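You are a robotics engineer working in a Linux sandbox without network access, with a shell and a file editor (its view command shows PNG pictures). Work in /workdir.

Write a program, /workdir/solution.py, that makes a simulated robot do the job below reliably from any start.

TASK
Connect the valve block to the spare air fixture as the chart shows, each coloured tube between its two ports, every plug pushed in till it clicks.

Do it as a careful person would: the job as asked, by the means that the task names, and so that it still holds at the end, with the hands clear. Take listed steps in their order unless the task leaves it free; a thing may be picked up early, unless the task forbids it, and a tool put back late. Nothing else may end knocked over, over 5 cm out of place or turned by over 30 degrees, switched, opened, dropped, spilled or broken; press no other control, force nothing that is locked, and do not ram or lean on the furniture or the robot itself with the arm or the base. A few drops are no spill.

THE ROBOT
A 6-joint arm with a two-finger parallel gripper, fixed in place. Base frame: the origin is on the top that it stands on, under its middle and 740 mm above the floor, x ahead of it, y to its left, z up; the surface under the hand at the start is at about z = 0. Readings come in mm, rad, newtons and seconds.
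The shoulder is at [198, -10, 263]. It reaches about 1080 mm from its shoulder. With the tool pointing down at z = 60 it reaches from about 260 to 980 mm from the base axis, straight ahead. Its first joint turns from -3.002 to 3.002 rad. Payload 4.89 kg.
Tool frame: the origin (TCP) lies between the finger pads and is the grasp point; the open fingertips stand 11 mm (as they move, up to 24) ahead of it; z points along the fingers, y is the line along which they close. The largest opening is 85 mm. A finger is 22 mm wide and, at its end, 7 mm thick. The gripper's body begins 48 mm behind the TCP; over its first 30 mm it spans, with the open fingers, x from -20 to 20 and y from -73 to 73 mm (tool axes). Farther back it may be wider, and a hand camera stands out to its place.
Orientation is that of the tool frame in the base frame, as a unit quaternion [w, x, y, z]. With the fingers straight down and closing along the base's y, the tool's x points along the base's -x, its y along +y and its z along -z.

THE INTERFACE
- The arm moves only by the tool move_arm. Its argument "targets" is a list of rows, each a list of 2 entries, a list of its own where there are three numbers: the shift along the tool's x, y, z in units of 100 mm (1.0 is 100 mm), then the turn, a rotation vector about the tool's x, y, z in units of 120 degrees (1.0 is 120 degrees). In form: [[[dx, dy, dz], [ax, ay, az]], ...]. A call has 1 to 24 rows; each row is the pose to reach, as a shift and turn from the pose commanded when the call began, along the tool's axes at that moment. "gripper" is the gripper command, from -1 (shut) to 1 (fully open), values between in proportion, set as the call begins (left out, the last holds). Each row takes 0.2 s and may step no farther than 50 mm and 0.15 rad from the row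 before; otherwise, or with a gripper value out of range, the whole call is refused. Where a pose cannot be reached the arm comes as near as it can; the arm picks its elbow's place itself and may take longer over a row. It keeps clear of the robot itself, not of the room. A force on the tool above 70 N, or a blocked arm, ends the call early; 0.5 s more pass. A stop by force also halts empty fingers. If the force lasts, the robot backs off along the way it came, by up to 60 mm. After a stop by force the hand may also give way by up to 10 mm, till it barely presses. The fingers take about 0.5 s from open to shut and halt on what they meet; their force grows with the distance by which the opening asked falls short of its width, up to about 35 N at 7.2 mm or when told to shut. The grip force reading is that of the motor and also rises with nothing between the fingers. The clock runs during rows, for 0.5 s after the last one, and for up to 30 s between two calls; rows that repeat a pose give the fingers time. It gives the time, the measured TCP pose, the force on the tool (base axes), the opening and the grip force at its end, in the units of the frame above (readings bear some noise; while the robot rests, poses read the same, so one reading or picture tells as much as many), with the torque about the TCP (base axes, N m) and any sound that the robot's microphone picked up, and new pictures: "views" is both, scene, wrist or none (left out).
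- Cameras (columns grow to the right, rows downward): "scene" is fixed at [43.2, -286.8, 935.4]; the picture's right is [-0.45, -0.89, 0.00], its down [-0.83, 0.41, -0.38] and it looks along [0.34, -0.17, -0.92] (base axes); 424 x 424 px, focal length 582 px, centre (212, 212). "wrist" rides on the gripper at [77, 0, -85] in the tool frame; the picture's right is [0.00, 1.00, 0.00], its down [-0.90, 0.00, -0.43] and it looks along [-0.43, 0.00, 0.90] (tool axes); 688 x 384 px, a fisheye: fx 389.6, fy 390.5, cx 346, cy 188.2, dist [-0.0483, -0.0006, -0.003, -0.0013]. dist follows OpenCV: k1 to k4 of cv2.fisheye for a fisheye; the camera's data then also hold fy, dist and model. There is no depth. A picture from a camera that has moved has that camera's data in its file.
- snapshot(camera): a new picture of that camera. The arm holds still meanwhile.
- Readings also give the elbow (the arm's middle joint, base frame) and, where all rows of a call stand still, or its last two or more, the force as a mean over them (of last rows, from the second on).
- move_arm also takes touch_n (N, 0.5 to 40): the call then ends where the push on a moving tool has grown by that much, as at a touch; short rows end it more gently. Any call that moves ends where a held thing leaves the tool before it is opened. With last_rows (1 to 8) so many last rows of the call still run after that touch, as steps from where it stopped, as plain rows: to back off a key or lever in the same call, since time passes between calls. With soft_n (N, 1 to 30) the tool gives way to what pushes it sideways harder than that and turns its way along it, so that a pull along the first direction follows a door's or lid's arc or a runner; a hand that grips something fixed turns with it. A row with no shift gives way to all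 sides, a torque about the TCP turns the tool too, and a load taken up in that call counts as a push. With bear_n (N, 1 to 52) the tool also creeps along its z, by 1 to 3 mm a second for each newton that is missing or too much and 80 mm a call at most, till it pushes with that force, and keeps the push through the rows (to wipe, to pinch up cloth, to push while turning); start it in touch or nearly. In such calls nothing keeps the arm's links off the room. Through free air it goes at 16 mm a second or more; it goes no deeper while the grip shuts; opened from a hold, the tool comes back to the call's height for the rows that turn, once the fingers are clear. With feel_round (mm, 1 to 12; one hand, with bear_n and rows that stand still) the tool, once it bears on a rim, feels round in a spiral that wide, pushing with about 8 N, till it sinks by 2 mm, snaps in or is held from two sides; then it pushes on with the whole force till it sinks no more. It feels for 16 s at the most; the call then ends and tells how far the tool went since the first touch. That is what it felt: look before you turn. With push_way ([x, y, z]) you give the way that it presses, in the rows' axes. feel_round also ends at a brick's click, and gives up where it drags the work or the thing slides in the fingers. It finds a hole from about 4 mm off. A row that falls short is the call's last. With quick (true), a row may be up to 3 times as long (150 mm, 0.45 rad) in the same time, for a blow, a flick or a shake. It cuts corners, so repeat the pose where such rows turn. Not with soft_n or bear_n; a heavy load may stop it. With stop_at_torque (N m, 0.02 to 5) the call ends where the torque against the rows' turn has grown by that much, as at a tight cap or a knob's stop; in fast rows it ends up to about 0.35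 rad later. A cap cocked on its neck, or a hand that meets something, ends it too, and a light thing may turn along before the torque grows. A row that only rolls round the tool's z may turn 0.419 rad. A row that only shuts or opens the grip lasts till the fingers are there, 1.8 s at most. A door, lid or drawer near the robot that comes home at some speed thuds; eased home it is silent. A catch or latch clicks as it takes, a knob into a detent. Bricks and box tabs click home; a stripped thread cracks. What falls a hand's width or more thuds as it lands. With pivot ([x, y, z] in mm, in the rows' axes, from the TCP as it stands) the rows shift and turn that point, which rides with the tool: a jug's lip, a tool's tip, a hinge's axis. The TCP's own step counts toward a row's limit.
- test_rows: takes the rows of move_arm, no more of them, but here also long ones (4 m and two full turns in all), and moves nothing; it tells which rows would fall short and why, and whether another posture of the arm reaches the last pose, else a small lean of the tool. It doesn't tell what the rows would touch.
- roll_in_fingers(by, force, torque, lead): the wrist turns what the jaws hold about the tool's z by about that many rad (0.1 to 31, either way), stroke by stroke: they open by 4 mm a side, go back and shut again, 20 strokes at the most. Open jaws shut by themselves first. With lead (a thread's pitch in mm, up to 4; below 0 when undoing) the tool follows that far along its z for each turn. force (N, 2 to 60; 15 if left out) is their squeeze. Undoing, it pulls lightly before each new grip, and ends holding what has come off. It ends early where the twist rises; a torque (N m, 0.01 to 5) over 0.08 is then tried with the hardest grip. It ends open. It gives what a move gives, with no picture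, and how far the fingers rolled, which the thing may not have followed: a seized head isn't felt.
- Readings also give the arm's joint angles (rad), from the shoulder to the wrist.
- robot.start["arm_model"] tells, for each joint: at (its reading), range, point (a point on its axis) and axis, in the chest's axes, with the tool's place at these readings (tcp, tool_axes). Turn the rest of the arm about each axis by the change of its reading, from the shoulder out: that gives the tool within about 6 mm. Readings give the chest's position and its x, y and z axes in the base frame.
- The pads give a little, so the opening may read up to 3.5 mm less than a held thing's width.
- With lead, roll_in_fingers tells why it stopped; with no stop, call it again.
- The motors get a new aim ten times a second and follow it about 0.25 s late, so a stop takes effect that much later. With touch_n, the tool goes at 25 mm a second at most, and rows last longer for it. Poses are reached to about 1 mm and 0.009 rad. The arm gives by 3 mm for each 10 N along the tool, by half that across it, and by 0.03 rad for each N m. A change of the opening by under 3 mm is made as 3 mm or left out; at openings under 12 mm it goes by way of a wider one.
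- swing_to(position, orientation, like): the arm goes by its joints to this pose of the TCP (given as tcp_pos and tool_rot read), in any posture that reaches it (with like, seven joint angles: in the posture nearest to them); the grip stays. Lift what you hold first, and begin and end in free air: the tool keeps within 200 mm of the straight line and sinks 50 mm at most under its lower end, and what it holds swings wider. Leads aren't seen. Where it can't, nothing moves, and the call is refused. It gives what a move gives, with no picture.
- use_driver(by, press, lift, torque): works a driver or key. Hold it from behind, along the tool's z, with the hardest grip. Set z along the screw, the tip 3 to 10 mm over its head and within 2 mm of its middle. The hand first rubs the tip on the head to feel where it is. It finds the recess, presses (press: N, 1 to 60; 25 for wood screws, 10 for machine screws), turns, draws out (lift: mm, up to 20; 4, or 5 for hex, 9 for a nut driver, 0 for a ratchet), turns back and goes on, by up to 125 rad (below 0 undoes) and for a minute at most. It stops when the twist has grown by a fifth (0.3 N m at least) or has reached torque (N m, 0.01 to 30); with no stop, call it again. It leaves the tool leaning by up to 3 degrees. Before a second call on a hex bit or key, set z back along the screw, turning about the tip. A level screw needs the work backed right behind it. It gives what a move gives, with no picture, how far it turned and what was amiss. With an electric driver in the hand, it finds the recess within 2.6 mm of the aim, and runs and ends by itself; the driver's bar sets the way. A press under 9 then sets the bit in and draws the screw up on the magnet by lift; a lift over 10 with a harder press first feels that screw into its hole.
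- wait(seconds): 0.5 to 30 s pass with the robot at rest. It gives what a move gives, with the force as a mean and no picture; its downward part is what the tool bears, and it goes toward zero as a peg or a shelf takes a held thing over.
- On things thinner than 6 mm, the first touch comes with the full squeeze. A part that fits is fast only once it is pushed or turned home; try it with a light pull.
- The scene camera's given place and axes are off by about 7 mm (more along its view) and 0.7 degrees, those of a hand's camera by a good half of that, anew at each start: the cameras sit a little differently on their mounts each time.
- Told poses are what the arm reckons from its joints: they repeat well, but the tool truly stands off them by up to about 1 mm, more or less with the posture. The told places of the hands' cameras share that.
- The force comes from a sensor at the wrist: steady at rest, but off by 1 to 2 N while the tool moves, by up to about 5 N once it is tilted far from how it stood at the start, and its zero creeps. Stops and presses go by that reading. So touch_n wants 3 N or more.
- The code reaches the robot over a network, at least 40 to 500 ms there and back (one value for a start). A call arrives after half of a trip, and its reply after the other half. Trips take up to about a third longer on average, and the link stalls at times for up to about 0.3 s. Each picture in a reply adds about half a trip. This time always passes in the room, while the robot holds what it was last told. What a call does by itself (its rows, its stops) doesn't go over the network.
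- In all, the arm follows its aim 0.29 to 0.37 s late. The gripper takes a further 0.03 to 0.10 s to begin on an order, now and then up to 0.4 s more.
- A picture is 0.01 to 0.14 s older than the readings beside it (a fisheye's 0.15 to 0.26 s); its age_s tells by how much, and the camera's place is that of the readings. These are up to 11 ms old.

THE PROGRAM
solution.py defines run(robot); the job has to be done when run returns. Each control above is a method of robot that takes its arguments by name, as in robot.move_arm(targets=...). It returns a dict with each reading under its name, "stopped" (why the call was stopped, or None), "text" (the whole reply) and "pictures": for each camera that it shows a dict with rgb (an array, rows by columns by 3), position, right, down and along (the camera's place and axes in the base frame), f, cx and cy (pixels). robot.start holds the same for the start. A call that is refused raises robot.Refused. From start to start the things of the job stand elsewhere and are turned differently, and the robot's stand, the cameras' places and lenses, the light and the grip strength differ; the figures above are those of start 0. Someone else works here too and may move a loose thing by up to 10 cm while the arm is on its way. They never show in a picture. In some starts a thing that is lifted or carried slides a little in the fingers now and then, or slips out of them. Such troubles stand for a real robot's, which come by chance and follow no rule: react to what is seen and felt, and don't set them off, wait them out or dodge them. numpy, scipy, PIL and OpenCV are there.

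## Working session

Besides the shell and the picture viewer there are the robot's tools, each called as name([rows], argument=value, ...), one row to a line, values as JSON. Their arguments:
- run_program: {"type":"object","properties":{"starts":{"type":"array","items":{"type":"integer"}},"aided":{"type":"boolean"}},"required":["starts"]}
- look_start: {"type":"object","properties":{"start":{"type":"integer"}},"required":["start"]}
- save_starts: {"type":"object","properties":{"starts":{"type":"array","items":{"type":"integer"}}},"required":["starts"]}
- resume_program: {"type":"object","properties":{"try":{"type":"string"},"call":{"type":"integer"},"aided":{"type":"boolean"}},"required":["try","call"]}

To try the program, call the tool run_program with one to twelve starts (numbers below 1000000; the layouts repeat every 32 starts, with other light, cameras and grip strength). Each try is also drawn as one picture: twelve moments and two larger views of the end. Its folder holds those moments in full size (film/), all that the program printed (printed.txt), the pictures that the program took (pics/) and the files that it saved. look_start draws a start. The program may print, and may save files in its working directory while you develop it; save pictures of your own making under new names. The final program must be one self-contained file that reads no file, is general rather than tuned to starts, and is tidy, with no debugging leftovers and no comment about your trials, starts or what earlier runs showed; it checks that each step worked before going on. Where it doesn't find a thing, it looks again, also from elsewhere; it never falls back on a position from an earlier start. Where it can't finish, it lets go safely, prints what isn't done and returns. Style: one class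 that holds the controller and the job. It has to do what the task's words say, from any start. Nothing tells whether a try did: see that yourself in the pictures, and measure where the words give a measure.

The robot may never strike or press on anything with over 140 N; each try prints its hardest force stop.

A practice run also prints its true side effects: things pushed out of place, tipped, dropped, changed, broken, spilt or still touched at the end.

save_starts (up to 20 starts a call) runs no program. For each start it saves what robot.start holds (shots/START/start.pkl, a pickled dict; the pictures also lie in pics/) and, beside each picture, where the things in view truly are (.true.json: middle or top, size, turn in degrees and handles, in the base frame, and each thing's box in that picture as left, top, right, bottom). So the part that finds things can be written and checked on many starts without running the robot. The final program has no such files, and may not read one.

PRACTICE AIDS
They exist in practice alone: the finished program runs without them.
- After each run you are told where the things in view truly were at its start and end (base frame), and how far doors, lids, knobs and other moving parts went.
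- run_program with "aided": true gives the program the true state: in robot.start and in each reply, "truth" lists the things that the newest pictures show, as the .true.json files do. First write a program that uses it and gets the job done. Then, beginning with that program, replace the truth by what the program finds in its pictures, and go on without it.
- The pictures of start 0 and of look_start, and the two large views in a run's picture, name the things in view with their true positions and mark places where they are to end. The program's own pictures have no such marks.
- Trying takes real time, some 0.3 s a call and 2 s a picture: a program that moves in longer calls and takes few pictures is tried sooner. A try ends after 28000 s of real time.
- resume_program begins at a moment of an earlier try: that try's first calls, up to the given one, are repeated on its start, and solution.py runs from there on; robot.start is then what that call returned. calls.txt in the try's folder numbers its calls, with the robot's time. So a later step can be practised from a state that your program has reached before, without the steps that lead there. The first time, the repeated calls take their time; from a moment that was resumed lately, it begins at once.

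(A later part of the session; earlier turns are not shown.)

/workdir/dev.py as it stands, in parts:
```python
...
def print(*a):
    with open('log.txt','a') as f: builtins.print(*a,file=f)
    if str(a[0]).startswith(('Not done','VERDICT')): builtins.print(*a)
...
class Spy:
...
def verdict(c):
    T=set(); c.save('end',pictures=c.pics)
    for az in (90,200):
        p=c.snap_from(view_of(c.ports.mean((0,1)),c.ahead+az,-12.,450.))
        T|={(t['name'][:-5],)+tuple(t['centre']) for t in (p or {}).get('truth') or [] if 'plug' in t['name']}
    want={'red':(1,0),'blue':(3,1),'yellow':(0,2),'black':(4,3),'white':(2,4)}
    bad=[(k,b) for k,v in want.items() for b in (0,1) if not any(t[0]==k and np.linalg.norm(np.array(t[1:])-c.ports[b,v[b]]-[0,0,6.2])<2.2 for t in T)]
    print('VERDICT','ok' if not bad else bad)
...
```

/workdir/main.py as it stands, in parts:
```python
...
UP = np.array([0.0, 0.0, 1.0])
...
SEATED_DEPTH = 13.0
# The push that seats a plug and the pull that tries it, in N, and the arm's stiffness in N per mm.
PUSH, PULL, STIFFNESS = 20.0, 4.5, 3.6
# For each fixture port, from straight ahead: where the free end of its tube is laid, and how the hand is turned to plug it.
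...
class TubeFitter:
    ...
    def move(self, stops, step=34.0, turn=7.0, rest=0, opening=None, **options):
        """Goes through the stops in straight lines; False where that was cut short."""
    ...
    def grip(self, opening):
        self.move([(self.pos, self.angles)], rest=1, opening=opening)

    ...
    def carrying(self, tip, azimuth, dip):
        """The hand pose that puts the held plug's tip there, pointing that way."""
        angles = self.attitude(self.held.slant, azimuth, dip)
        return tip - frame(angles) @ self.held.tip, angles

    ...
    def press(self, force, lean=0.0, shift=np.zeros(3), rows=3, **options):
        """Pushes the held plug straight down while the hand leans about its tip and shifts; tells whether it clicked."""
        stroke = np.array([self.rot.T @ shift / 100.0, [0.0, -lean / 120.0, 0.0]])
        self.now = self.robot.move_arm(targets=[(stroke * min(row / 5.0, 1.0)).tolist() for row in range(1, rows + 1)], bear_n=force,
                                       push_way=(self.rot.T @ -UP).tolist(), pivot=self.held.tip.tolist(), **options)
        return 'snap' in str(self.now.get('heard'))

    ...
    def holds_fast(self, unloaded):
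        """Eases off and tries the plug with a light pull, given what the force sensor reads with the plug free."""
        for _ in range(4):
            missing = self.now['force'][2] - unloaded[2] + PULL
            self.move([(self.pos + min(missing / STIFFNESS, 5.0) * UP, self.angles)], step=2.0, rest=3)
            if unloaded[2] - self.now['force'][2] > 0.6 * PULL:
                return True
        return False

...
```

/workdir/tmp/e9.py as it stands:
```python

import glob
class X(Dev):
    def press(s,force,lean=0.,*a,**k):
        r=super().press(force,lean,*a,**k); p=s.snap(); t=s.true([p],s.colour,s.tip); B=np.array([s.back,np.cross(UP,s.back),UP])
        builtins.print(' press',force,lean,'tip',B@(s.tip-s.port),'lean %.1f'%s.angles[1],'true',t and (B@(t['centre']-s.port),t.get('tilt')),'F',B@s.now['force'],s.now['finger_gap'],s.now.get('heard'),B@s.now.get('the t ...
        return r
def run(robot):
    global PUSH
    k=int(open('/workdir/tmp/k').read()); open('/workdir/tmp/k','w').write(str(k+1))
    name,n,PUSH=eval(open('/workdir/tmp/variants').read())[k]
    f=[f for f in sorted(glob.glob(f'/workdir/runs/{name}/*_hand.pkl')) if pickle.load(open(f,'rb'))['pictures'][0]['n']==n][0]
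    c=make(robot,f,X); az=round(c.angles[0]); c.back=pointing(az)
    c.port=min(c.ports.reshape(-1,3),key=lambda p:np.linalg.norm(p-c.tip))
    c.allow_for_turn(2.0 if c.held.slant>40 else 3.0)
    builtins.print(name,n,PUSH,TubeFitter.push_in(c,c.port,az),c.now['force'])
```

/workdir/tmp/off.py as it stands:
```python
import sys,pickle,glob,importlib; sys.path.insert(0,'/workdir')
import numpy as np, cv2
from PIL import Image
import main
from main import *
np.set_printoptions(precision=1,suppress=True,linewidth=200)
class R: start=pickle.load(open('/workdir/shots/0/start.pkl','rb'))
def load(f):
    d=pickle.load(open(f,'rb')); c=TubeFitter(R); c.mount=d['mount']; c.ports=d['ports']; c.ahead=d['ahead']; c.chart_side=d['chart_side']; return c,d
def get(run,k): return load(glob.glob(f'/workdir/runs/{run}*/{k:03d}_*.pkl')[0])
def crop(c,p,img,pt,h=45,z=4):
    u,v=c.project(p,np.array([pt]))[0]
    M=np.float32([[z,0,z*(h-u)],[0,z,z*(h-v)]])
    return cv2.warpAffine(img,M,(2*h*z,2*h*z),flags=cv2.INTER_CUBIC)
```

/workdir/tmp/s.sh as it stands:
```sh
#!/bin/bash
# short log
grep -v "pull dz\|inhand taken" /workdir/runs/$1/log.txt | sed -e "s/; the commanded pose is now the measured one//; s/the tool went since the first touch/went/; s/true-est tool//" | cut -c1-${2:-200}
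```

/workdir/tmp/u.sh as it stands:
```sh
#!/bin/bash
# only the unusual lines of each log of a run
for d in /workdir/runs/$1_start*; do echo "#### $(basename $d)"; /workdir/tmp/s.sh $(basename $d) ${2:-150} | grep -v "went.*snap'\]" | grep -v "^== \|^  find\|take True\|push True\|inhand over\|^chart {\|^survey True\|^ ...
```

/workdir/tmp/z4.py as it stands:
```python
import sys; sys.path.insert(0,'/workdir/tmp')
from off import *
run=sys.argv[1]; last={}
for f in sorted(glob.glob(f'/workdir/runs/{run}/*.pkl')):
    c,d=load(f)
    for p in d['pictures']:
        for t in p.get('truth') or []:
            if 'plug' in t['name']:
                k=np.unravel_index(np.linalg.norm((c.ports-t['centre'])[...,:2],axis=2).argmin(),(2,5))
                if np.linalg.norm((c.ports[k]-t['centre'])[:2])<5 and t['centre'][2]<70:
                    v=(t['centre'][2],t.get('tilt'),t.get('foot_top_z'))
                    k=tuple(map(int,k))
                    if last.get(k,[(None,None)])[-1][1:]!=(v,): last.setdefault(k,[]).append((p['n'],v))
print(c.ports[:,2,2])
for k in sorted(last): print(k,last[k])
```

```bash
cd /workdir; cat runs/047_start11/log.txt runs/048_start14/log.txt | cut -c1-200; python3 - <<'EOF'
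s=open('main.py').read()
def rep(a,b,n=1):
    global s
    assert s.count(a)==n,(a,s.count(a))
    s=s.replace(a,b)
rep("and the arm's stiffness in N per mm.\nPUSH, PULL, STIFFNESS = 20.0, 4.5, 3.6","and the most that the force changes for each mm the arm is moved.\nPUSH, PULL, STIFFNESS = 20.0, 5.0, 5.5")
rep('''        for _ in range(4):
            missing = self.now['force'][2] - unloaded[2] + PULL
            self.move([(self.pos + min(missing / STIFFNESS, 5.0) * UP, self.angles)], step=2.0, rest=3)
            if unloaded[2] - self.now['force'][2] > 0.6 * PULL:
''','''        for _ in range(6):
            missing = self.now['force'][2] - unloaded[2] + PULL
            self.move([(self.pos + missing / STIFFNESS * UP, self.angles)], step=2.0, rest=3)
            if unloaded[2] - self.now['force'][2] > 0.5 * PULL:
''')
open('main.py','w').write(s)
EOF
cat main.py dev.py tmp/res.py tmp/e9.py > solution.py; echo 1 > tmp/k
```

```text
   ! call 3 t 111.3 pos [ 267.8 -559.5   80.6] F [-1.3, 0.9, -0.1] gap 13.9 ['the tool went since the first touch: [0.1, 0.1, -7.6]']
   ! call 5 t 114.6 pos [ 266.4 -560.8   73.5] F [-1.4, 3.0, 14.9] gap 13.9 ['heard: snap']
    pull dz 0.4 -0.3 14.9 -8.7 True
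   ! call 3 t 217.4 pos [ 264.3 -515.5   81.8] F [-1.0, -1.4, -2.0] gap 14.0 ['the tool went since the first touch: [2.4, 0.0, -7.6]']
   ! call 5 t 220.1 pos [ 262.3 -516.3   73.8] F [-0.8, 2.6, 12.9] gap 14.0 ['heard: snap']
    pull dz 0.5 -2.8 12.9 -10.2 True
```

resume_program(try="042_start14", call=103, aided=true)

```text
start 14: the program ran to its end; ended at 228 s after 9 calls; force stops 0; side effects: red tube a is still touched; picture: runs/049_start14/film.png
truly, at the start (base frame, mm): red air tube middle [250.0, -338.0, 4.0]; red plug middle [394.0, -340.0, 6.0], turned -90.0 degrees; red plug middle [106.0, -341.0, 6.0], turned -90.0 degrees; blue air tube middle [235.0, -752.0, 4.0]; blue plug middle [377.0, -735.0, 6.0], turned -92.0 degrees; blue plug middle [93.0, -775.0, 6.0], turned -83.0 degrees; yellow air tube middle [255.0, -408.0, 4.0]; yellow plug middle [398.0, -386.0, 6.0], turned -80.0 degrees; yellow plug middle [114.0, -434.0, 6.0], turned -80.0 degrees; black air tube middle [265.0, -771.0, 7.0]; black plug middle [400.0, -821.0, 6.0], turned -111.0 degrees; black plug middle [136.0, -708.0, 6.0], turned -119.0 degrees; white air tube middle [444.0, -279.0, 4.0]; white plug middle [588.0, -270.0, 6.0], turned -86.0 degrees; white plug middle [301.0, -291.0, 6.0], turned -86.0 degrees; tube chart middle [612.0, -578.0, 133.0], turned -90.0 degrees
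truly, at the end (base frame, mm): red air tube middle [370.0, -471.0, 73.0]; red plug middle [280.0, -509.0, 59.0], turned 101.0 degrees; red plug middle [444.0, -380.0, 10.0], turned 142.0 degrees; blue air tube middle [235.0, -752.0, 4.0]; blue plug middle [377.0, -735.0, 6.0], turned -92.0 degrees; blue plug middle [93.0, -775.0, 6.0], turned -83.0 degrees; yellow air tube middle [255.0, -408.0, 4.0]; yellow plug middle [114.0, -434.0, 6.0], turned -80.0 degrees; black air tube middle [265.0, -771.0, 7.0]; black plug middle [400.0, -821.0, 6.0], turned -111.0 degrees; black plug middle [136.0, -708.0, 6.0], turned -119.0 degrees; white air tube middle [337.0, -571.0, 133.0]; white plug middle [385.0, -617.0, 63.0], turned -135.0 degrees; white plug middle [280.0, -545.0, 59.0], turned -43.0 degrees; tube chart middle [612.0, -578.0, 133.0], turned -90.0 degrees
 press 20.0 0.0 tip [-3.5  0.5 -7.5] lean 48.0 true (array([-1.2, -0.1, 12.1]), 5) F [ 1.1  0.1 -1.9] 14.0 None [-2.3  0.3 -7.8]
 press 19.0 3.5 tip [ -3.5   0.5 -14. ] lean 52.0 true (array([-0.3, -0.5,  6.1]), 1) F [-2.1 -4.3 18.5] 14.0 snap [0. 0. 0.]
042_start14 103 20.0 True [-1.7, -1.5, -6.6]
```

```bash
cd /workdir; cat main.py dev.py > solution.py; cp main.py tmp/main_v5.py
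```

```text
(no output)
```

run_program(starts=[20,21,22,23,24,25,26,27], aided=true)

```text
start 20: the program ran to its end; ended at 720 s after 335 calls; force stops 0; side effects: none; picture: runs/050_start20/film.png
truly, at the start (base frame, mm): red air tube middle [215.0, -380.0, 8.0]; red plug middle [334.0, -457.0, 6.0], turned -131.0 degrees; red plug middle [81.0, -330.0, 6.0], turned -106.0 degrees; blue air tube middle [320.0, -723.0, 4.0]; blue plug middle [464.0, -722.0, 6.0], turned -95.0 degrees; blue plug middle [176.0, -722.0, 6.0], turned -94.0 degrees; yellow air tube middle [279.0, -414.0, 4.0]; yellow plug middle [421.0, -389.0, 6.0], turned -79.0 degrees; yellow plug middle [138.0, -443.0, 6.0], turned -79.0 degrees; black air tube middle [227.0, -711.0, 7.0]; black plug middle [352.0, -782.0, 6.0], turned -123.0 degrees; black plug middle [97.0, -648.0, 6.0], turned -109.0 degrees; white air tube middle [438.0, -336.0, 4.0]; white plug middle [580.0, -308.0, 6.0], turned -74.0 degrees; white plug middle [295.0, -352.0, 6.0], turned -89.0 degrees
truly, at the end (base frame, mm): red air tube middle [337.0, -480.0, 135.0]; red plug middle [385.0, -473.0, 63.0], turned -138.0 degrees; red plug middle [280.0, -509.0, 59.0], turned -6.0 degrees; blue air tube middle [338.0, -549.0, 134.0]; blue plug middle [280.0, -581.0, 59.0], turned 78.0 degrees; yellow air tube middle [332.0, -503.0, 135.0]; yellow plug middle [385.0, -545.0, 63.0], turned -108.0 degrees; yellow plug middle [280.0, -473.0, 60.0], turned -45.0 degrees; black air tube middle [338.0, -603.0, 136.0]; black plug middle [280.0, -617.0, 59.0], turned 73.0 degrees; black plug middle [385.0, -581.0, 63.0], turned 90.0 degrees; white air tube middle [339.0, -569.0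, 132.0]; white plug middle [385.0, -617.0, 63.0], turned -135.0 degrees; white plug middle [280.0, -545.0, 59.0], turned -39.0 degrees; tube chart middle [622.0, -552.0, 133.0], turned -90.0 degrees
VERDICT ok

start 21: the program ran to its end; ended at 722 s after 336 calls; force stops 0; side effects: none; picture: runs/050_start21/film.png
truly, at the start (base frame, mm): red air tube middle [314.0, -337.0, 4.0]; red plug middle [458.0, -343.0, 6.0], turned -92.0 degrees; red plug middle [170.0, -335.0, 6.0], turned -92.0 degrees; blue air tube middle [298.0, -705.0, 4.0]; blue plug middle [442.0, -696.0, 6.0], turned -88.0 degrees; blue plug middle [154.0, -709.0, 6.0], turned -88.0 degrees; yellow air tube middle [396.0, -382.0, 4.0]; yellow plug middle [540.0, -385.0, 6.0], turned -91.0 degrees; yellow plug middle [252.0, -383.0, 6.0], turned -91.0 degrees; black air tube middle [276.0, -817.0, 4.0]; black plug middle [420.0, -826.0, 6.0], turned -95.0 degrees; black plug middle [133.0, -803.0, 6.0], turned -95.0 degrees; white air tube middle [279.0, -273.0, 4.0]; white plug middle [422.0, -259.0, 6.0], turned -84.0 degrees; white plug middle [136.0, -291.0, 6.0], turned -84.0 degrees; tube chart middle [622.0, -625.0, 133.0], turned -89.0 degrees
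truly, at the end (base frame, mm): red air tube middle [343.0, -525.0, 113.0]; red plug middle [280.0, -509.0, 59.0], turned 109.0 degrees; red plug middle [385.0, -473.0, 63.0], turned 103.0 degrees; blue air tube middle [339.0, -549.0, 134.0]; blue plug middle [280.0, -581.0, 59.0], turned 72.0 degrees; blue plug middle [385.0, -509.0, 63.0], turned 106.0 degrees; yellow air tube middle [336.0, -502.0, 134.0]; yellow plug middle [280.0, -473.0, 59.0], turned -75.0 degrees; black air tube middle [337.0, -600.0, 136.0]; black plug middle [280.0, -617.0, 59.0], turned 74.0 degrees; black plug middle [385.0, -581.0, 63.0], turned 76.0 degrees; white air tube middle [339.0, -572.0, 132.0]; white plug middle [280.0, -545.0, 59.0], turned 139.0 degrees; white plug middle [385.0, -617.0, 63.0], turned 105.0 degrees; tube chart middle [622.0, -625.0, 133.0], turned -89.0 degrees
VERDICT ok

start 22: the program ran to its end; ended at 698 s after 341 calls; force stops 0; side effects: none; picture: runs/050_start22/film.png
truly, at the start (base frame, mm): red air tube middle [262.0, -345.0, 4.0]; red plug middle [405.0, -329.0, 6.0], turned -83.0 degrees; red plug middle [120.0, -365.0, 6.0], turned -83.0 degrees; blue air tube middle [304.0, -720.0, 4.0]; blue plug middle [447.0, -708.0, 6.0], turned -86.0 degrees; blue plug middle [160.0, -729.0, 6.0], turned -86.0 degrees; yellow air tube middle [245.0, -396.0, 4.0]; yellow plug middle [389.0, -396.0, 6.0], turned -89.0 degrees; yellow plug middle [101.0, -400.0, 6.0], turned -89.0 degrees; black air tube middle [329.0, -794.0, 4.0]; black plug middle [467.0, -756.0, 6.0], turned -76.0 degrees; black plug middle [189.0, -828.0, 6.0], turned -76.0 degrees; white air tube middle [349.0, -231.0, 4.0]; white plug middle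 [482.0, -286.0, 6.0], turned -111.0 degrees; white plug middle [214.0, -180.0, 6.0], turned -111.0 degrees; filter bowl middle [415.0, -25.0, 47.0], turned -90.0 degrees
truly, at the end (base frame, mm): red air tube middle [340.0, -501.0, 133.0]; red plug middle [280.0, -509.0, 59.0], turned 108.0 degrees; red plug middle [385.0, -473.0, 63.0], turned 73.0 degrees; blue air tube middle [340.0, -549.0, 133.0]; blue plug middle [280.0, -581.0, 59.0], turned 71.0 degrees; yellow air tube middle [336.0, -508.0, 135.0]; yellow plug middle [385.0, -545.0, 63.0], turned -133.0 degrees; yellow plug middle [280.0, -473.0, 59.0], turned -71.0 degrees; black air tube middle [337.0, -603.0, 136.0]; black plug middle [280.0, -617.0, 59.0], turned 74.0 degrees; black plug middle [385.0, -581.0, 63.0], turned 105.0 degrees; white air tube middle [338.0, -568.0, 131.0]; white plug middle [385.0, -617.0, 63.0], turned -76.0 degrees; white plug middle [280.0, -545.0, 59.0], turned -37.0 degrees; tube chart middle [618.0, -566.0, 133.0], turned -91.0 degrees
VERDICT ok

start 23: the program ran to its end; ended at 638 s after 346 calls; force stops 0; side effects: none; picture: runs/050_start23/film.png
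truly, at the start (base frame, mm): red air tube middle [301.0, -266.0, 6.0]; red plug middle [435.0, -213.0, 6.0], turned -68.0 degrees; red plug middle [169.0, -324.0, 7.0], turned -68.0 degrees; blue air tube middle [272.0, -685.0, 4.0]; blue plug middle [412.0, -716.0, 6.0], turned -103.0 degrees; blue plug middle [132.0, -650.0, 6.0], turned -103.0 degrees; yellow air tube middle [202.0, -426.0, 4.0]; yellow plug middle [345.0, -404.0, 6.0], turned -81.0 degrees; yellow plug middle [60.0, -451.0, 6.0], turned -81.0 degrees; black air tube middle [329.0, -747.0, 4.0]; black plug middle [473.0, -739.0, 6.0], turned -87.0 degrees; black plug middle [185.0, -751.0, 6.0], turned -87.0 degrees; white air tube middle [215.0, -295.0, 4.0]; white plug middle [347.0, -353.0, 6.0], turned -113.0 degrees; white plug middle [81.0, -241.0, 6.0], turned -113.0 degrees; filter bowl middle [415.0, -25.0, 47.0], turned -90.0 degrees
truly, at the end (base frame, mm): red air tube middle [338.0, -501.0, 134.0]; red plug middle [280.0, -509.0, 59.0], turned 110.0 degrees; red plug middle [385.0, -473.0, 63.0], turned 73.0 degrees; blue air tube middle [339.0, -551.0, 133.0]; blue plug middle [279.0, -581.0, 59.0], turned -108.0 degrees; yellow air tube middle [335.0, -509.0, 135.0]; yellow plug middle [280.0, -473.0, 59.0], turned -76.0 degrees; black air tube middle [337.0, -602.0, 136.0]; black plug middle [279.0, -617.0, 59.0], turned 74.0 degrees; white air tube middle [339.0, -568.0, 131.0]; white plug middle [280.0, -545.0, 59.0], turned 156.0 degrees; white plug middle [385.0, -617.0, 63.0], turned 59.0 degrees; tube chart middle [626.0, -526.0, 133.0], turned -90.0 degrees
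VERDICT ok

start 24: the program ran to its end; ended at 613 s after 333 calls; force stops 0; side effects: none; picture: runs/050_start24/film.png
truly, at the start (base frame, mm): red air tube middle [264.0, -267.0, 4.0]; red plug middle [406.0, -294.0, 6.0], turned -100.0 degrees; red plug middle [122.0, -244.0, 6.0], turned -100.0 degrees; blue air tube middle [342.0, -696.0, 4.0]; blue plug middle [485.0, -675.0, 6.0], turned -82.0 degrees; blue plug middle [199.0, -713.0, 6.0], turned -82.0 degrees; yellow air tube middle [248.0, -331.0, 4.0]; yellow plug middle [390.0, -356.0, 6.0], turned -99.0 degrees; yellow plug middle [105.0, -311.0, 6.0], turned -99.0 degrees; black air tube middle [240.0, -831.0, 4.0]; black plug middle [384.0, -836.0, 6.0], turned -93.0 degrees; black plug middle [96.0, -822.0, 6.0], turned -93.0 degrees; white air tube middle [358.0, -239.0, 4.0]; white plug middle [494.0, -286.0, 6.0], turned -108.0 degrees; white plug middle [221.0, -196.0, 6.0], turned -108.0 degrees; tube chart middle [624.0, -545.0, 133.0], turned -90.0 degrees
truly, at the end (base frame, mm): red air tube middle [339.0, -503.0, 133.0]; red plug middle [280.0, -509.0, 59.0], turned 108.0 degrees; red plug middle [385.0, -473.0, 63.0], turned 73.0 degrees; blue air tube middle [340.0, -550.0, 134.0]; blue plug middle [385.0, -509.0, 63.0], turned -69.0 degrees; blue plug middle [280.0, -581.0, 59.0], turned -104.0 degrees; yellow air tube middle [336.0, -508.0, 135.0]; yellow plug middle [385.0, -545.0, 63.0], turned -119.0 degrees; yellow plug middle [280.0, -473.0, 59.0], turned -75.0 degrees; black air tube middle [337.0, -606.0, 135.0]; black plug middle [385.0, -581.0, 63.0], turned -89.0 degrees; black plug middle [280.0, -617.0, 59.0], turned -103.0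 degrees; white air tube middle [338.0, -567.0, 132.0]; white plug middle [385.0, -617.0, 63.0], turned -134.0 degrees; white plug middle [280.0, -545.0, 59.0], turned -38.0 degrees; tube chart middle [624.0, -545.0, 133.0], turned -90.0 degrees
VERDICT ok

start 25: the program ran to its end; ended at 704 s after 335 calls; force stops 0; side effects: none; picture: runs/050_start25/film.png
truly, at the start (base frame, mm): red air tube middle [210.0, -278.0, 4.0]; red plug middle [343.0, -221.0, 6.0], turned -67.0 degrees; red plug middle [80.0, -339.0, 6.0], turned -66.0 degrees; blue air tube middle [310.0, -707.0, 4.0]; blue plug middle [454.0, -700.0, 6.0], turned -88.0 degrees; blue plug middle [166.0, -710.0, 6.0], turned -88.0 degrees; yellow air tube middle [324.0, -361.0, 4.0]; yellow plug middle [468.0, -358.0, 6.0], turned -88.0 degrees; yellow plug middle [180.0, -367.0, 6.0], turned -88.0 degrees; black air tube middle [259.0, -831.0, 4.0]; black plug middle [400.0, -861.0, 6.0], turned -103.0 degrees; black plug middle [119.0, -798.0, 6.0], turned -103.0 degrees; white air tube middle [371.0, -274.0, 5.0]; white plug middle [487.0, -196.0, 6.0], turned -67.0 degrees; white plug middle [293.0, -391.0, 7.0], turned -23.0 degrees; leaflet middle [631.0, 60.0, 133.0], turned -90.0 degrees
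truly, at the end (base frame, mm): red air tube middle [341.0, -498.0, 134.0]; red plug middle [280.0, -509.0, 59.0], turned 110.0 degrees; red plug middle [385.0, -473.0, 63.0], turned 72.0 degrees; blue air tube middle [339.0, -548.0, 134.0]; blue plug middle [280.0, -581.0, 59.0], turned 73.0 degrees; blue plug middle [385.0, -509.0, 63.0], turned 108.0 degrees; yellow air tube middle [336.0, -509.0, 134.0]; yellow plug middle [280.0, -473.0, 59.0], turned 104.0 degrees; yellow plug middle [385.0, -545.0, 63.0], turned 44.0 degrees; black air tube middle [338.0, -603.0, 136.0]; black plug middle [280.0, -617.0, 59.0], turned 73.0 degrees; black plug middle [385.0, -581.0, 63.0], turned 94.0 degrees; white air tube middle [339.0, -570.0, 132.0]; white plug middle [280.0, -545.0, 59.0], turned 140.0 degrees; white plug middle [385.0, -617.0, 63.0], turned 45.0 degrees; tube chart middle [619.0, -534.0, 133.0], turned -89.0 degrees
VERDICT ok

start 26: the program ran to its end; ended at 790 s after 351 calls; force stops 0; side effects: none; picture: runs/050_start26/film.png
truly, at the start (base frame, mm): red air tube middle [238.0, -397.0, 6.0]; red plug middle [375.0, -353.0, 7.0], turned -70.0 degrees; red plug middle [103.0, -445.0, 6.0], turned -71.0 degrees; blue air tube middle [311.0, -693.0, 4.0]; blue plug middle [455.0, -695.0, 6.0], turned -92.0 degrees; blue plug middle [167.0, -687.0, 6.0], turned -92.0 degrees; yellow air tube middle [314.0, -372.0, 4.0]; yellow plug middle [456.0, -397.0, 6.0], turned -99.0 degrees; yellow plug middle [172.0, -351.0, 6.0], turned -99.0 degrees; black air tube middle [378.0, -749.0, 4.0]; black plug middle [522.0, -759.0, 6.0], turned -95.0 degrees; black plug middle [235.0, -735.0, 6.0], turned -95.0 degrees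; white air tube middle [251.0, -245.0, 4.0]; white plug middle [395.0, -239.0, 6.0], turned -87.0 degrees; white plug middle [107.0, -254.0, 6.0], turned -87.0 degrees; element retainer middle [180.0, -55.0, 10.0], turned -90.0 degrees
truly, at the end (base frame, mm): red air tube middle [337.0, -490.0, 135.0]; red plug middle [385.0, -473.0, 63.0], turned -91.0 degrees; red plug middle [280.0, -509.0, 59.0], turned -69.0 degrees; blue air tube middle [337.0, -552.0, 134.0]; blue plug middle [385.0, -509.0, 63.0], turned -59.0 degrees; blue plug middle [280.0, -581.0, 59.0], turned -107.0 degrees; yellow air tube middle [334.0, -503.0, 135.0]; yellow plug middle [385.0, -545.0, 63.0], turned -120.0 degrees; yellow plug middle [280.0, -473.0, 59.0], turned -76.0 degrees; black air tube middle [337.0, -606.0, 136.0]; black plug middle [385.0, -581.0, 63.0], turned -48.0 degrees; black plug middle [280.0, -617.0, 59.0], turned -105.0 degrees; white air tube middle [339.0, -562.0, 128.0]; white plug middle [280.0, -545.0, 59.0], turned 173.0 degrees; white plug middle [385.0, -617.0, 63.0], turned 47.0 degrees; tube chart middle [619.0, -523.0, 133.0], turned -90.0 degrees
VERDICT [('white', 1)]

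start 27: the program ran to its end; ended at 715 s after 340 calls; force stops 0; side effects: none; picture: runs/050_start27/film.png
truly, at the start (base frame, mm): red air tube middle [227.0, -307.0, 4.0]; red plug middle [369.0, -290.0, 6.0], turned -82.0 degrees; red plug middle [85.0, -332.0, 6.0], turned -81.0 degrees; blue air tube middle [334.0, -641.0, 4.0]; blue plug middle [478.0, -635.0, 6.0], turned -88.0 degrees; blue plug middle [190.0, -644.0, 6.0], turned -88.0 degrees; yellow air tube middle [324.0, -330.0, 4.0]; yellow plug middle [467.0, -313.0, 6.0], turned -85.0 degrees; yellow plug middle [181.0, -341.0, 6.0], turned -92.0 degrees; black air tube middle [274.0, -685.0, 4.0]; black plug middle [417.0, -670.0, 6.0], turned -85.0 degrees; black plug middle [130.0, -696.0, 6.0], turned -85.0 degrees; white air tube middle [343.0, -204.0, 4.0]; white plug middle [486.0, -188.0, 6.0], turned -83.0 degrees; white plug middle [200.0, -224.0, 6.0], turned -83.0 degrees; filter bowl middle [415.0, 25.0, 47.0], turned -90.0 degrees
truly, at the end (base frame, mm): red air tube middle [341.0, -448.0, 134.0]; red plug middle [280.0, -459.0, 59.0], turned 108.0 degrees; red plug middle [385.0, -423.0, 63.0], turned 62.0 degrees; blue air tube middle [338.0, -498.0, 134.0]; blue plug middle [280.0, -531.0, 59.0], turned 71.0 degrees; blue plug middle [385.0, -459.0, 63.0], turned 110.0 degrees; yellow air tube middle [335.0, -458.0, 135.0]; yellow plug middle [280.0, -423.0, 59.0], turned 104.0 degrees; yellow plug middle [385.0, -495.0, 64.0], turned 43.0 degrees; black air tube middle [337.0, -553.0, 136.0]; black plug middle [280.0, -567.0, 59.0], turned 74.0 degrees; black plug middle [385.0, -531.0, 63.0], turned 99.0 degrees; white air tube middle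 [338.0, -518.0, 132.0]; white plug middle [385.0, -567.0, 63.0], turned -134.0 degrees; white plug middle [280.0, -495.0, 59.0], turned -41.0 degrees; tube chart middle [623.0, -506.0, 133.0], turned -90.0 degrees
VERDICT ok
```

```bash
cd /workdir; tmp/u.sh 050 170 | grep -v "pull dz.*True"; python3 tmp/z4.py runs/050_start26; grep -h "pull dz" runs/050_*/log.txt | awk '{printf "%.1f ", $4-$6}'
```

```text
#### 050_start20
   ! call 160 t 345.6 pos [ 266.  -476.3   81.9] F [1.5, -1.3, 4.4] gap 12.0 ['went: [3.7, 2.2, -6.7]']
   ! call 161 t 348.0 pos [ 263.6 -476.6   80.7] F [0.3, -0.2, 16.9] gap 12.0 []
   ! call 162 t 350.4 pos [ 262.  -477.1   77.9] F [1.7, 0.3, 16.9] gap 12.0 []
   ! call 163 t 352.8 pos [ 262.8 -476.8   78.7] F [-0.1, 0.7, 23.1] gap 12.0 []
   ! call 164 t 355.1 pos [ 264.2 -476.7   79.8] F [-5.1, -0.3, 25.0] gap 12.5 []
   ! call 165 t 357.4 pos [ 262.7 -476.9   77.4] F [-1.5, -1.1, 26.6] gap 12.5 []
   ! call 166 t 359.7 pos [ 260.2 -477.    71.1] F [-0.9, 0.0, 25.8] gap 12.0 []
   ! call 170 t 369.6 pos [ 262.3 -477.6   77.1] F [1.1, -2.6, 3.3] gap 12.0 ['went: [0.2, -0.2, -6.6]']
   ! call 171 t 371.9 pos [ 260.7 -478.3   74.1] F [1.2, 1.5, 16.9] gap 12.0 []
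   ! call 172 t 374.3 pos [ 259.  -478.9   72.6] F [1.7, 2.0, 18.2] gap 12.0 []
   ! call 173 t 376.6 pos [ 260.3 -478.4   71.1] F [0.9, -0.4, 20.6] gap 12.0 []
   ! call 174 t 378.9 pos [ 262.2 -477.5   72.5] F [-3.9, 1.8, 26.1] gap 12.0 ['heard: snap']
inspect n 331 t 710.9 10 struck set()
VERDICT ok
#### 050_start21
   ! call 71 t 162.6 pos [ 398.8 -621.    86.6] F [1.4, -0.2, 0.1] gap 12.0 ['went: [0.5, -0.1, -7.5]']
   ! call 72 t 165.1 pos [ 401.1 -621.6   81.5] F [-3.1, 4.3, 19.6] gap 12.0 ['heard: snap']
   ! call 317 t 686.9 pos [ 398.2 -576.8   86.8] F [0.4, 0.0, 0.8] gap 12.0 ['went: [1.1, 0.9, -5.3]']
   ! call 318 t 689.4 pos [ 400.3 -576.3   80.3] F [-2.3, 6.0, 19.1] gap 12.5 ['heard: snap']
inspect n 332 t 713.0 10 struck set()
VERDICT ok
#### 050_start22
   ! call 72 t 156.6 pos [ 400.6 -621.8   84.1] F [2.0, 1.0, 2.5] gap 12.1 ['went: [3.9, -0.9, -9.3]']
   ! call 73 t 158.8 pos [ 401.9 -622.4   82.8] F [-5.0, 5.5, 19.2] gap 12.1 []
   ! call 74 t 161.2 pos [ 402.6 -622.3   81.7] F [-4.8, 6.2, 19.1] gap 12.1 []
   ! call 75 t 163.5 pos [ 401.4 -621.9   81.4] F [-2.2, 2.5, 19.2] gap 12.1 []
   ! call 76 t 165.8 pos [ 398.3 -621.3   78.9] F [3.1, 1.8, 23.4] gap 12.1 ['heard: snap']
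   ! call 115 t 243.8 pos [ 259.8 -516.7   79.9] F [-2.3, -2.2, -0.9] gap 14.0 ['went: [-2.3, -2.1, -9.0]']
   ! call 116 t 246.1 pos [ 258.7 -517.3   77.3] F [2.0, 2.1, 18.7] gap 14.0 []
   ! call 117 t 248.3 pos [ 258.3 -517.7   75.5] F [4.6, 3.1, 19.4] gap 14.0 []
   ! call 118 t 250.6 pos [ 259.6 -516.9   71.8] F [3.0, -0.4, 18.3] gap 14.0 ['heard: snap']
   ! call 144 t 307.0 pos [ 398.6 -469.4   85.2] F [2.0, 1.6, 1.2] gap 12.4 ['went: [1.6, 1.3, -5.7]']
   ! call 145 t 309.3 pos [ 400.7 -469.4   79.2] F [-0.5, 5.7, 17.7] gap 12.4 ['heard: snap']
inspect n 337 t 689.3 10 struck set()
VERDICT ok
#### 050_start23
   ! call 48 t 99.0 pos [ 269.2 -557.5   82.4] F [1.4, -1.4, 0.1] gap 13.9 ['went: [2.5, 1.7, -6.5]']
   ! call 49 t 101.2 pos [ 267.6 -559.3   78.8] F [0.8, 1.2, 16.3] gap 13.9 []
  LEAN refused 3.5 [229.5  59.1  -0.5]
   ! call 50 t 103.3 pos [ 267.5 -559.4   78. ] F [0.6, -1.1, 17.1] gap 13.9 []
   ! call 51 t 105.5 pos [ 267.9 -559.    78.5] F [-1.2, -1.7, 20.9] gap 13.5 []
   ! call 52 t 107.7 pos [ 269.  -558.1   79.4] F [-5.7, -4.9, 24.2] gap 13.5 []
   ! call 53 t 109.8 pos [ 267.5 -559.5   73.4] F [-1.6, -3.5, 26.2] gap 13.5 ['heard: snap']
   ! call 81 t 163.6 pos [ 396.5 -620.4   86.2] F [-0.3, -2.2, -1.5] gap 13.5 ['went: [0.5, -0.5, -8.2]']
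   ! call 82 t 165.8 pos [ 398.6 -621.1   81. ] F [-4.1, 1.8, 20.1] gap 13.5 ['heard: snap']
   ! call 143 t 275.0 pos [ 397.2 -470.    86.5] F [-0.5, -2.0, 0.0] gap 12.5 ['went: [0.5, 0.1, -5.5]']
   ! call 144 t 277.2 pos [ 399.6 -469.6   80.2] F [-4.2, 3.1, 18.9] gap 12.5 ['heard: snap']
   ! call 179 t 338.2 pos [ 260.4 -478.5   78.2] F [0.9, -0.1, -3.8] gap 13.9 ['went: [-0.8, 0.0, -10.1]']
   ! call 180 t 340.4 pos [ 259.1 -479.    73.9] F [4.8, 5.0, 17.0] gap 13.9 ['heard: snap']
   ! call 241 t 448.4 pos [ 259.7 -574.7   79.2] F [0.9, 1.4, 0.0] gap 13.9 ['went: [-0.6, 0.2, -8.5]']
   ! call 242 t 450.6 pos [ 258.7 -574.7   73.6] F [4.9, 4.4, 19.3] gap 13.9 ['heard: snap']
inspect n 342 t 630.2 10 struck set()
VERDICT ok
#### 050_start24
   ! call 47 t 89.8 pos [ 266.3 -561.    80.3] F [-2.3, 0.2, 0.2] gap 13.9 ['went: [-2.5, -1.9, -10.0]']
   ! call 48 t 91.9 pos [ 265.8 -562.2   77.6] F [1.7, 6.2, 17.3] gap 13.9 []
   ! call 49 t 94.1 pos [ 265.3 -562.6   75.7] F [2.5, 7.9, 18.1] gap 13.9 []
   ! call 50 t 96.2 pos [ 266.  -561.6   72. ] F [-3.2, 2.9, 12.4] gap 13.9 ['heard: snap']
   ! call 232 t 432.5 pos [ 262.  -575.2   79.9] F [-2.7, 2.0, 0.7] gap 13.9 ['went: [-0.9, -1.1, -10.3]']
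   ! call 233 t 434.6 pos [ 260.1 -574.6   72.8] F [-1.5, 5.7, 16.8] gap 13.9 ['heard: snap']
inspect n 329 t 605.4 10 struck set()
VERDICT ok
#### 050_start25
   ! call 288 t 608.7 pos [ 258.3 -611.5   81.6] F [-2.5, 1.2, -0.4] gap 13.9 ['went: [-3.6, 1.0, -8.0]']
   ! call 289 t 611.0 pos [ 257.7 -611.5   79. ] F [0.2, 3.8, 18.8] gap 13.9 []
   ! call 290 t 613.5 pos [ 256.9 -611.3   77.3] F [1.8, 0.3, 16.1] gap 13.9 []
   ! call 291 t 615.9 pos [ 258.3 -611.4   76.8] F [-1.9, 3.7, 17.9] gap 13.9 []
   ! call 292 t 618.3 pos [ 260.4 -611.6   73.7] F [-3.4, 3.4, 22.8] gap 13.9 ['heard: snap']
inspect n 331 t 695.2 10 struck set()
VERDICT ok
#### 050_start26
  UNPLUG (0, 2) n 59
   ! call 64 t 157.6 pos [ 266.1 -546.2  108.3] F [-1.1, -1.7, 0.1] gap 13.5 ['heard: pop']
   ! call 72 t 181.4 pos [ 269.9 -557.5   85.5] F [0.9, -1.0, 2.2] gap 13.5 ['went: [-0.8, -0.7, -9.1]']
   ! call 73 t 184.0 pos [ 268.9 -558.4   84.1] F [3.5, 5.1, 19.5] gap 13.5 []
   ! call 74 t 186.6 pos [ 268.4 -559.4   82.5] F [3.0, 3.6, 17.3] gap 13.2 []
   ! call 75 t 189.2 pos [ 269.4 -558.2   79.4] F [2.3, 3.4, 20.2] gap 12.4 ['heard: snap']
inspect n 347 t 779.8 10 struck set()
VERDICT [('white', 1)]
#### 050_start27
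   ! call 49 t 107.7 pos [ 266.7 -511.5   82.8] F [0.2, 0.7, 3.8] gap 13.9 ['went: [-2.3, -3.1, -8.5]']
   ! call 50 t 110.0 pos [ 265.9 -512.7   80.9] F [1.6, 5.6, 17.6] gap 13.9 []
   ! call 51 t 112.4 pos [ 265.5 -513.1   79.5] F [3.0, 7.4, 19.7] gap 13.9 []
   ! call 52 t 114.8 pos [ 266.6 -511.5   79.1] F [4.1, 4.5, 20.2] gap 13.9 []
   ! call 53 t 117.2 pos [ 268.  -510.    76.7] F [-2.6, 2.9, 23.1] gap 13.9 ['heard: snap']
   ! call 174 t 371.6 pos [ 260.3 -428.4   79.7] F [0.0, 0.3, 1.9] gap 13.9 ['went: [-3.1, -0.3, -10.2]']
   ! call 175 t 373.9 pos [ 259.2 -428.8   77.8] F [4.3, 5.4, 17.9] gap 13.9 []
   ! call 176 t 376.3 pos [ 258.6 -428.9   76.4] F [4.5, 5.0, 16.4] gap 13.9 []
   ! call 177 t 378.7 pos [ 259.9 -428.7   73.8] F [2.7, 4.3, 21.2] gap 13.9 ['heard: snap']
   ! call 204 t 436.8 pos [ 396.8 -498.1   89.9] F [-1.1, 0.4, 3.2] gap 12.4 ['went: [0.0, 0.3, -5.6]']
   ! call 205 t 439.2 pos [ 399.  -498.6   84. ] F [-1.2, 2.9, 12.0] gap 12.4 ['heard: snap']
inspect n 336 t 705.5 10 struck set()
VERDICT ok
2.9 3.2 3.5 3.3 4.7 3.2 3.9 2.6 3.1 2.9 2.7 3.2 3.3 3.3 3.7 3.1 3.7 4.0 3.8 3.7 3.3 3.3 4.0 3.6 4.4 3.2 3.3 3.3 3.7 2.9 4.9 3.5 4.4 3.7 3.4 3.8 4.6 3.5 3.5 3.3 3.9 2.8 4.2 3.7 3.9 2.7 3.5 2.9 2.8 3.2 3.4 3.7 2.7 3.3 3.3 3.3 3.8 3.3 3.7 3.2 3.2 2.8 3.8 5.0 3.2 3.2 3.0 4.1 3.8 3.0 2.8 3.6 2.8 4.1 3.5 3.8 3.2 3.3 3.4 3.3 3.1 Traceback (most recent call last):
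  File "/workdir/tmp/z4.py", line 14, in <module>
    print(c.ports[:,2,2])
          ^
NameError: name 'c' is not defined
```

```bash
cd /workdir; sed -n 1,32p runs/050_start26/log.txt | cut -c1-230; cat tmp/pk.py; cat tmp/st.py; python3 tmp/st.py 050 | tail -90
```

```text
survey True [-1.   1.4  3.2 -0.6  0.1 -0.5] [[279.1663021976467, -546.1249998733978, 53.27026562376127], [384.22678700118155, -545.5176729769358, 57.36091405014501]] 0.3
chart {'red': (1, 0), 'blue': (3, 1), 'yellow': (0, 2), 'black': (4, 3), 'white': (2, 4)} 20.0
== first white n 16 t 41.9
  find 2 white 330.0 n 23  0.94 [ 385. -241.    6.    3.    0.] err [-1.5 -2.1  0.2] dip 0 | 0.94 [ 115. -257.    6.  184.    0.] err [-0.4 -4.   0.2] dip 0 
    plan [ 115. -257.    6.  184.    0.] None
  find 3 white 40.0 n 31  0.99 [ 386. -242.    6.    3.    0.] err [-1.5 -2.2  0.2] dip 0 
  take True n 36 slant 45.0 kind (45.0, 0, 0.0) depth 5.3 open 24.0 w 13.0 clut 0.0 gap 14.0 [12.7 -0.  40.4]
    inhand over n 43 true-est tool [1.  0.5 1.9] tilt 2 est 0
   ! call 46 t 113.7 pos [ 266.5 -561.5   77.7] F [1.3, 0.3, 3.0] gap 14.0 ['the tool went since the first touch: [0.2, -0.2, -12.3]', 'heard: snap']
    pull dz 0.1 0.9 3.0 -2.3 True
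  push True n 47 az 230 tip-port [  0.3   0.2 -12.2] ang [230.6  47.3   0.2]
== second white n 50 t 121.6
  find 5 white 150.0 n 58  0.93 [ 420. -382.   13.   66.   22.] err [-0.  -1.4 -0.2] dip -1 
    plan [ 420. -382.   13.   66.   22.] 13.2
  UNPLUG (0, 2) n 59
   ! call 64 t 157.6 pos [ 266.1 -546.2  108.3] F [-1.1, -1.7, 0.1] gap 13.5 ['heard: pop']
    inhand over n 69 true-est tool [ 1.1 -0.1  3.8] tilt 2 est 0
   ! call 72 t 181.4 pos [ 269.9 -557.5   85.5] F [0.9, -1.0, 2.2] gap 13.5 ['the tool went since the first touch: [-0.8, -0.7, -9.1]']
   ! call 73 t 184.0 pos [ 268.9 -558.4   84.1] F [3.5, 5.1, 19.5] gap 13.5 []
   ! call 74 t 186.6 pos [ 268.4 -559.4   82.5] F [3.0, 3.6, 17.3] gap 13.2 []
   ! call 75 t 189.2 pos [ 269.4 -558.2   79.4] F [2.3, 3.4, 20.2] gap 12.4 ['heard: snap']
    pull dz 0.4 0.5 20.2 -2.3 True
  push True n 78 az 230 tip-port [  1.1   0.9 -11.7] ang [230.3  43.5   0.2]
== second white n 81 t 201.6
  find 7 white 150.0 n 89  0.90 [ 328. -327.   11.   87.   17.] err [-0.9 -1.4  0.4] dip 0 
  take True n 94 slant 35.0 kind (35.0, 0, 0.0) depth 7.5 open 24.0 w 13.0 clut 0.0 gap 12.4 [ 9.6 -0.  40.9]
    inhand over n 99 true-est tool [ 1.9 -0.7  1.5] tilt 2 est 0
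   ! call 102 t 253.4 pos [ 399.  -621.4   83.7] F [2.0, -1.0, 1.3] gap 12.4 ['the tool went since the first touch: [0.4, -0.3, -9.6]', 'heard: snap']
    pull dz 0.0 0.8 1.3 -3.0 True
  push True n 103 az -15 tip-port [ -1.    0.4 -12.8] ang [-14.6  35.5   0.4]
== first red n 106 t 260.7
  find 9 red 330.0 n 113  0.91 [ 368. -358.    6.   20.   -0.] err [ 0.5 -2.1 -0.8] dip -4 | 0.72 [ 109. -446.    6.  200.   -0.] err [-1.9 -4.   0.2] dip 0 
import sys; sys.path.insert(0,'/workdir/tmp')
from off import *
# usage: pk.py cols scale run:k[:i] ...
ims=[]
for a in sys.argv[3:]:
    a=a.split(':'); c,d=get(a[0],int(a[1]))
    for i,p in enumerate(d['pictures']):
        if len(a)<3 or str(i) in a[2]:
            im=p['rgb'].copy(); cv2.putText(im,'%s:%s:%d'%(a[0],a[1],i),(3,14),0,0.5,(255,0,255),1); ims.append(cv2.resize(im,None,fx=float(sys.argv[2]),fy=float(sys.argv[2]),interpolation=cv2.INTER_AREA))
n=int(sys.argv[1]); ims+=[ims[0]*0]*(-len(ims)%n)
Image.fromarray(np.vstack([np.hstack(ims[i:i+n]) for i in range(0,len(ims),n)])).save('/workdir/tmp/a.png')
import re,glob,sys,numpy as np
np.set_printoptions(precision=1,suppress=True,linewidth=200)
R={45:[],35:[]}
for f in sorted(glob.glob(f'/workdir/runs/{sys.argv[1]}*/log.txt')):
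    sl=None
    L=open(f).read().split('\n')
    for i,l in enumerate(L):
        m=re.search(r'take True.*slant (\S+) kind \(\S+ (\S+), (\S+)\)',l)
        if m: sl=float(m.group(1)); kind=m.group(2,3)
        if 'UNPLUG' in l: sl=None
        m=re.search(r'inhand over.*\[(.*)\] tilt (\d+)',l)
        if m and sl in R:
            e=np.array(m.group(1).split(),float); s=np.radians(sl)
            perp=e@[np.cos(s),0,-np.sin(s)]; al=e@[np.sin(s),0,np.cos(s)]
            rest=[x for x in L[i+1:i+30] if 'pull dz' not in x]
            k=next((j for j,x in enumerate(rest) if x.startswith('  push')),None)
            if k is None: continue
            p=re.search(r'push (\w+).*az (\S+) tip-port \[(.*)\] ang \[(.*)\]',rest[k])
            az=np.radians(float(p.group(2))); tp=np.array(p.group(3).split(),float); ang=np.array(p.group(4).split(),float)
            R[sl].append([perp,e[1],al,int(m.group(2)),k,p.group(1)=='True',tp[:2]@[np.cos(az),np.sin(az)],tp[:2]@[-np.sin(az),np.cos(az)],tp[2],ang[1]-sl,float(kind[0]),float(kind[1])])
for k,A in R.items():
    A=np.array(A); print(k,len(A),'perp y along tilt calls ok back side z dlean spin skew'); 
    g=(A[:,4]==1)&(A[:,5]==1); print('clean',g.sum(),'mean',A[g].mean(0),'sd',A[g].std(0)); print(A[~g])
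45 37 perp y along tilt calls ok back side z dlean spin skew
clean 29 mean [ -0.2   0.2   0.5   1.4   1.    1.    0.2   0.3 -13.6   2.3   0.    0. ] sd [0.8 0.5 0.8 0.6 0.  0.  0.9 0.5 0.9 0.4 0.  0. ]
[[ -1.1   0.7  -0.6   1.    4.    1.   -0.4   0.9 -15.7   5.8   0.    0. ]
 [ -0.8  -0.    0.7   1.    2.    1.   -1.8   0.7 -13.3   6.1   0.    0. ]
 [ -0.1   0.1   0.2   1.    2.    1.   -2.3   0.3 -13.2   6.4   0.    0. ]
 [  0.   -0.    0.7   2.    4.    1.    0.6   0.1 -16.1   5.5   0.    0. ]
 [  0.   -0.2   1.1   2.    2.    1.   -1.7   1.1 -15.    6.1   0.    0. ]
 [  0.   -0.    0.3   2.    5.    1.    1.1  -0.4 -15.    0.4   0.    0. ]
 [ -0.6   1.    1.4   2.    5.    1.    1.3   0.  -12.8  -0.3   0.    0. ]
 [  0.7   0.1   0.6   1.    4.    1.   -0.8   0.2 -13.2   6.1   0.    0. ]]
35 40 perp y along tilt calls ok back side z dlean spin skew
clean 33 mean [ -0.   -0.2   0.2   1.2   1.    1.   -0.1  -0.1 -13.7   0.2  -0.5   1.3] sd [0.9 0.5 1.6 0.9 0.  0.  0.9 0.5 1.7 0.4 5.8 6. ]
[[  2.2  -0.1   0.9   3.    2.    1.   -2.5   0.1 -13.2   3.9  15.  -12. ]
 [ -1.4   0.4   1.2   5.    2.    1.   -0.   -0.1 -13.1   4.4   0.    0. ]
 [ -0.8  -0.7  -0.7   2.    5.    1.    2.   -0.2 -15.1  -1.9   0.    0. ]
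 [ -1.7  -0.8  -0.2   4.    2.    1.    0.3  -0.4 -14.    4.4   0.    0. ]
 [ -0.3  -0.5   0.5   3.    2.    1.   -0.5  -0.1 -12.8   3.6   0.    0. ]
 [ -0.5  -0.2   1.    4.    2.    1.   -0.3  -0.7 -13.2   4.    0.    0. ]
 [ -0.4  -0.8   3.2   5.    2.    1.   -1.7   0.1  -9.5   3.7   0.    0. ]]
```

```bash
cd /workdir; cat > tmp/inj.py <<'EOF'

class Inj(Dev):
    done=set()
    def push_in(s,port,az):
        k=tuple(port)
        if k in s.done or s.colour not in ('white','yellow'): return super().push_in(port,az)
        s.done.add(k)
        s.move([s.carrying(port + 10.0 * UP, az, 90.0)], step=5.0, rest=2)
        s.move([s.carrying(port + 1.5 * UP, az, 90.0)], step=3.0, rest=1, touch_n=5.0)
        c=s.press(8.0,feel_round=4.0); print('  INJECT',c,s.tip-port)
        s.grip(21.0); return False
def run(robot):
    c=Inj(Spy(robot)); c.run(); verdict(c)
EOF
cat main.py dev.py tmp/inj.py > solution.py
```

```text
(no output)
```

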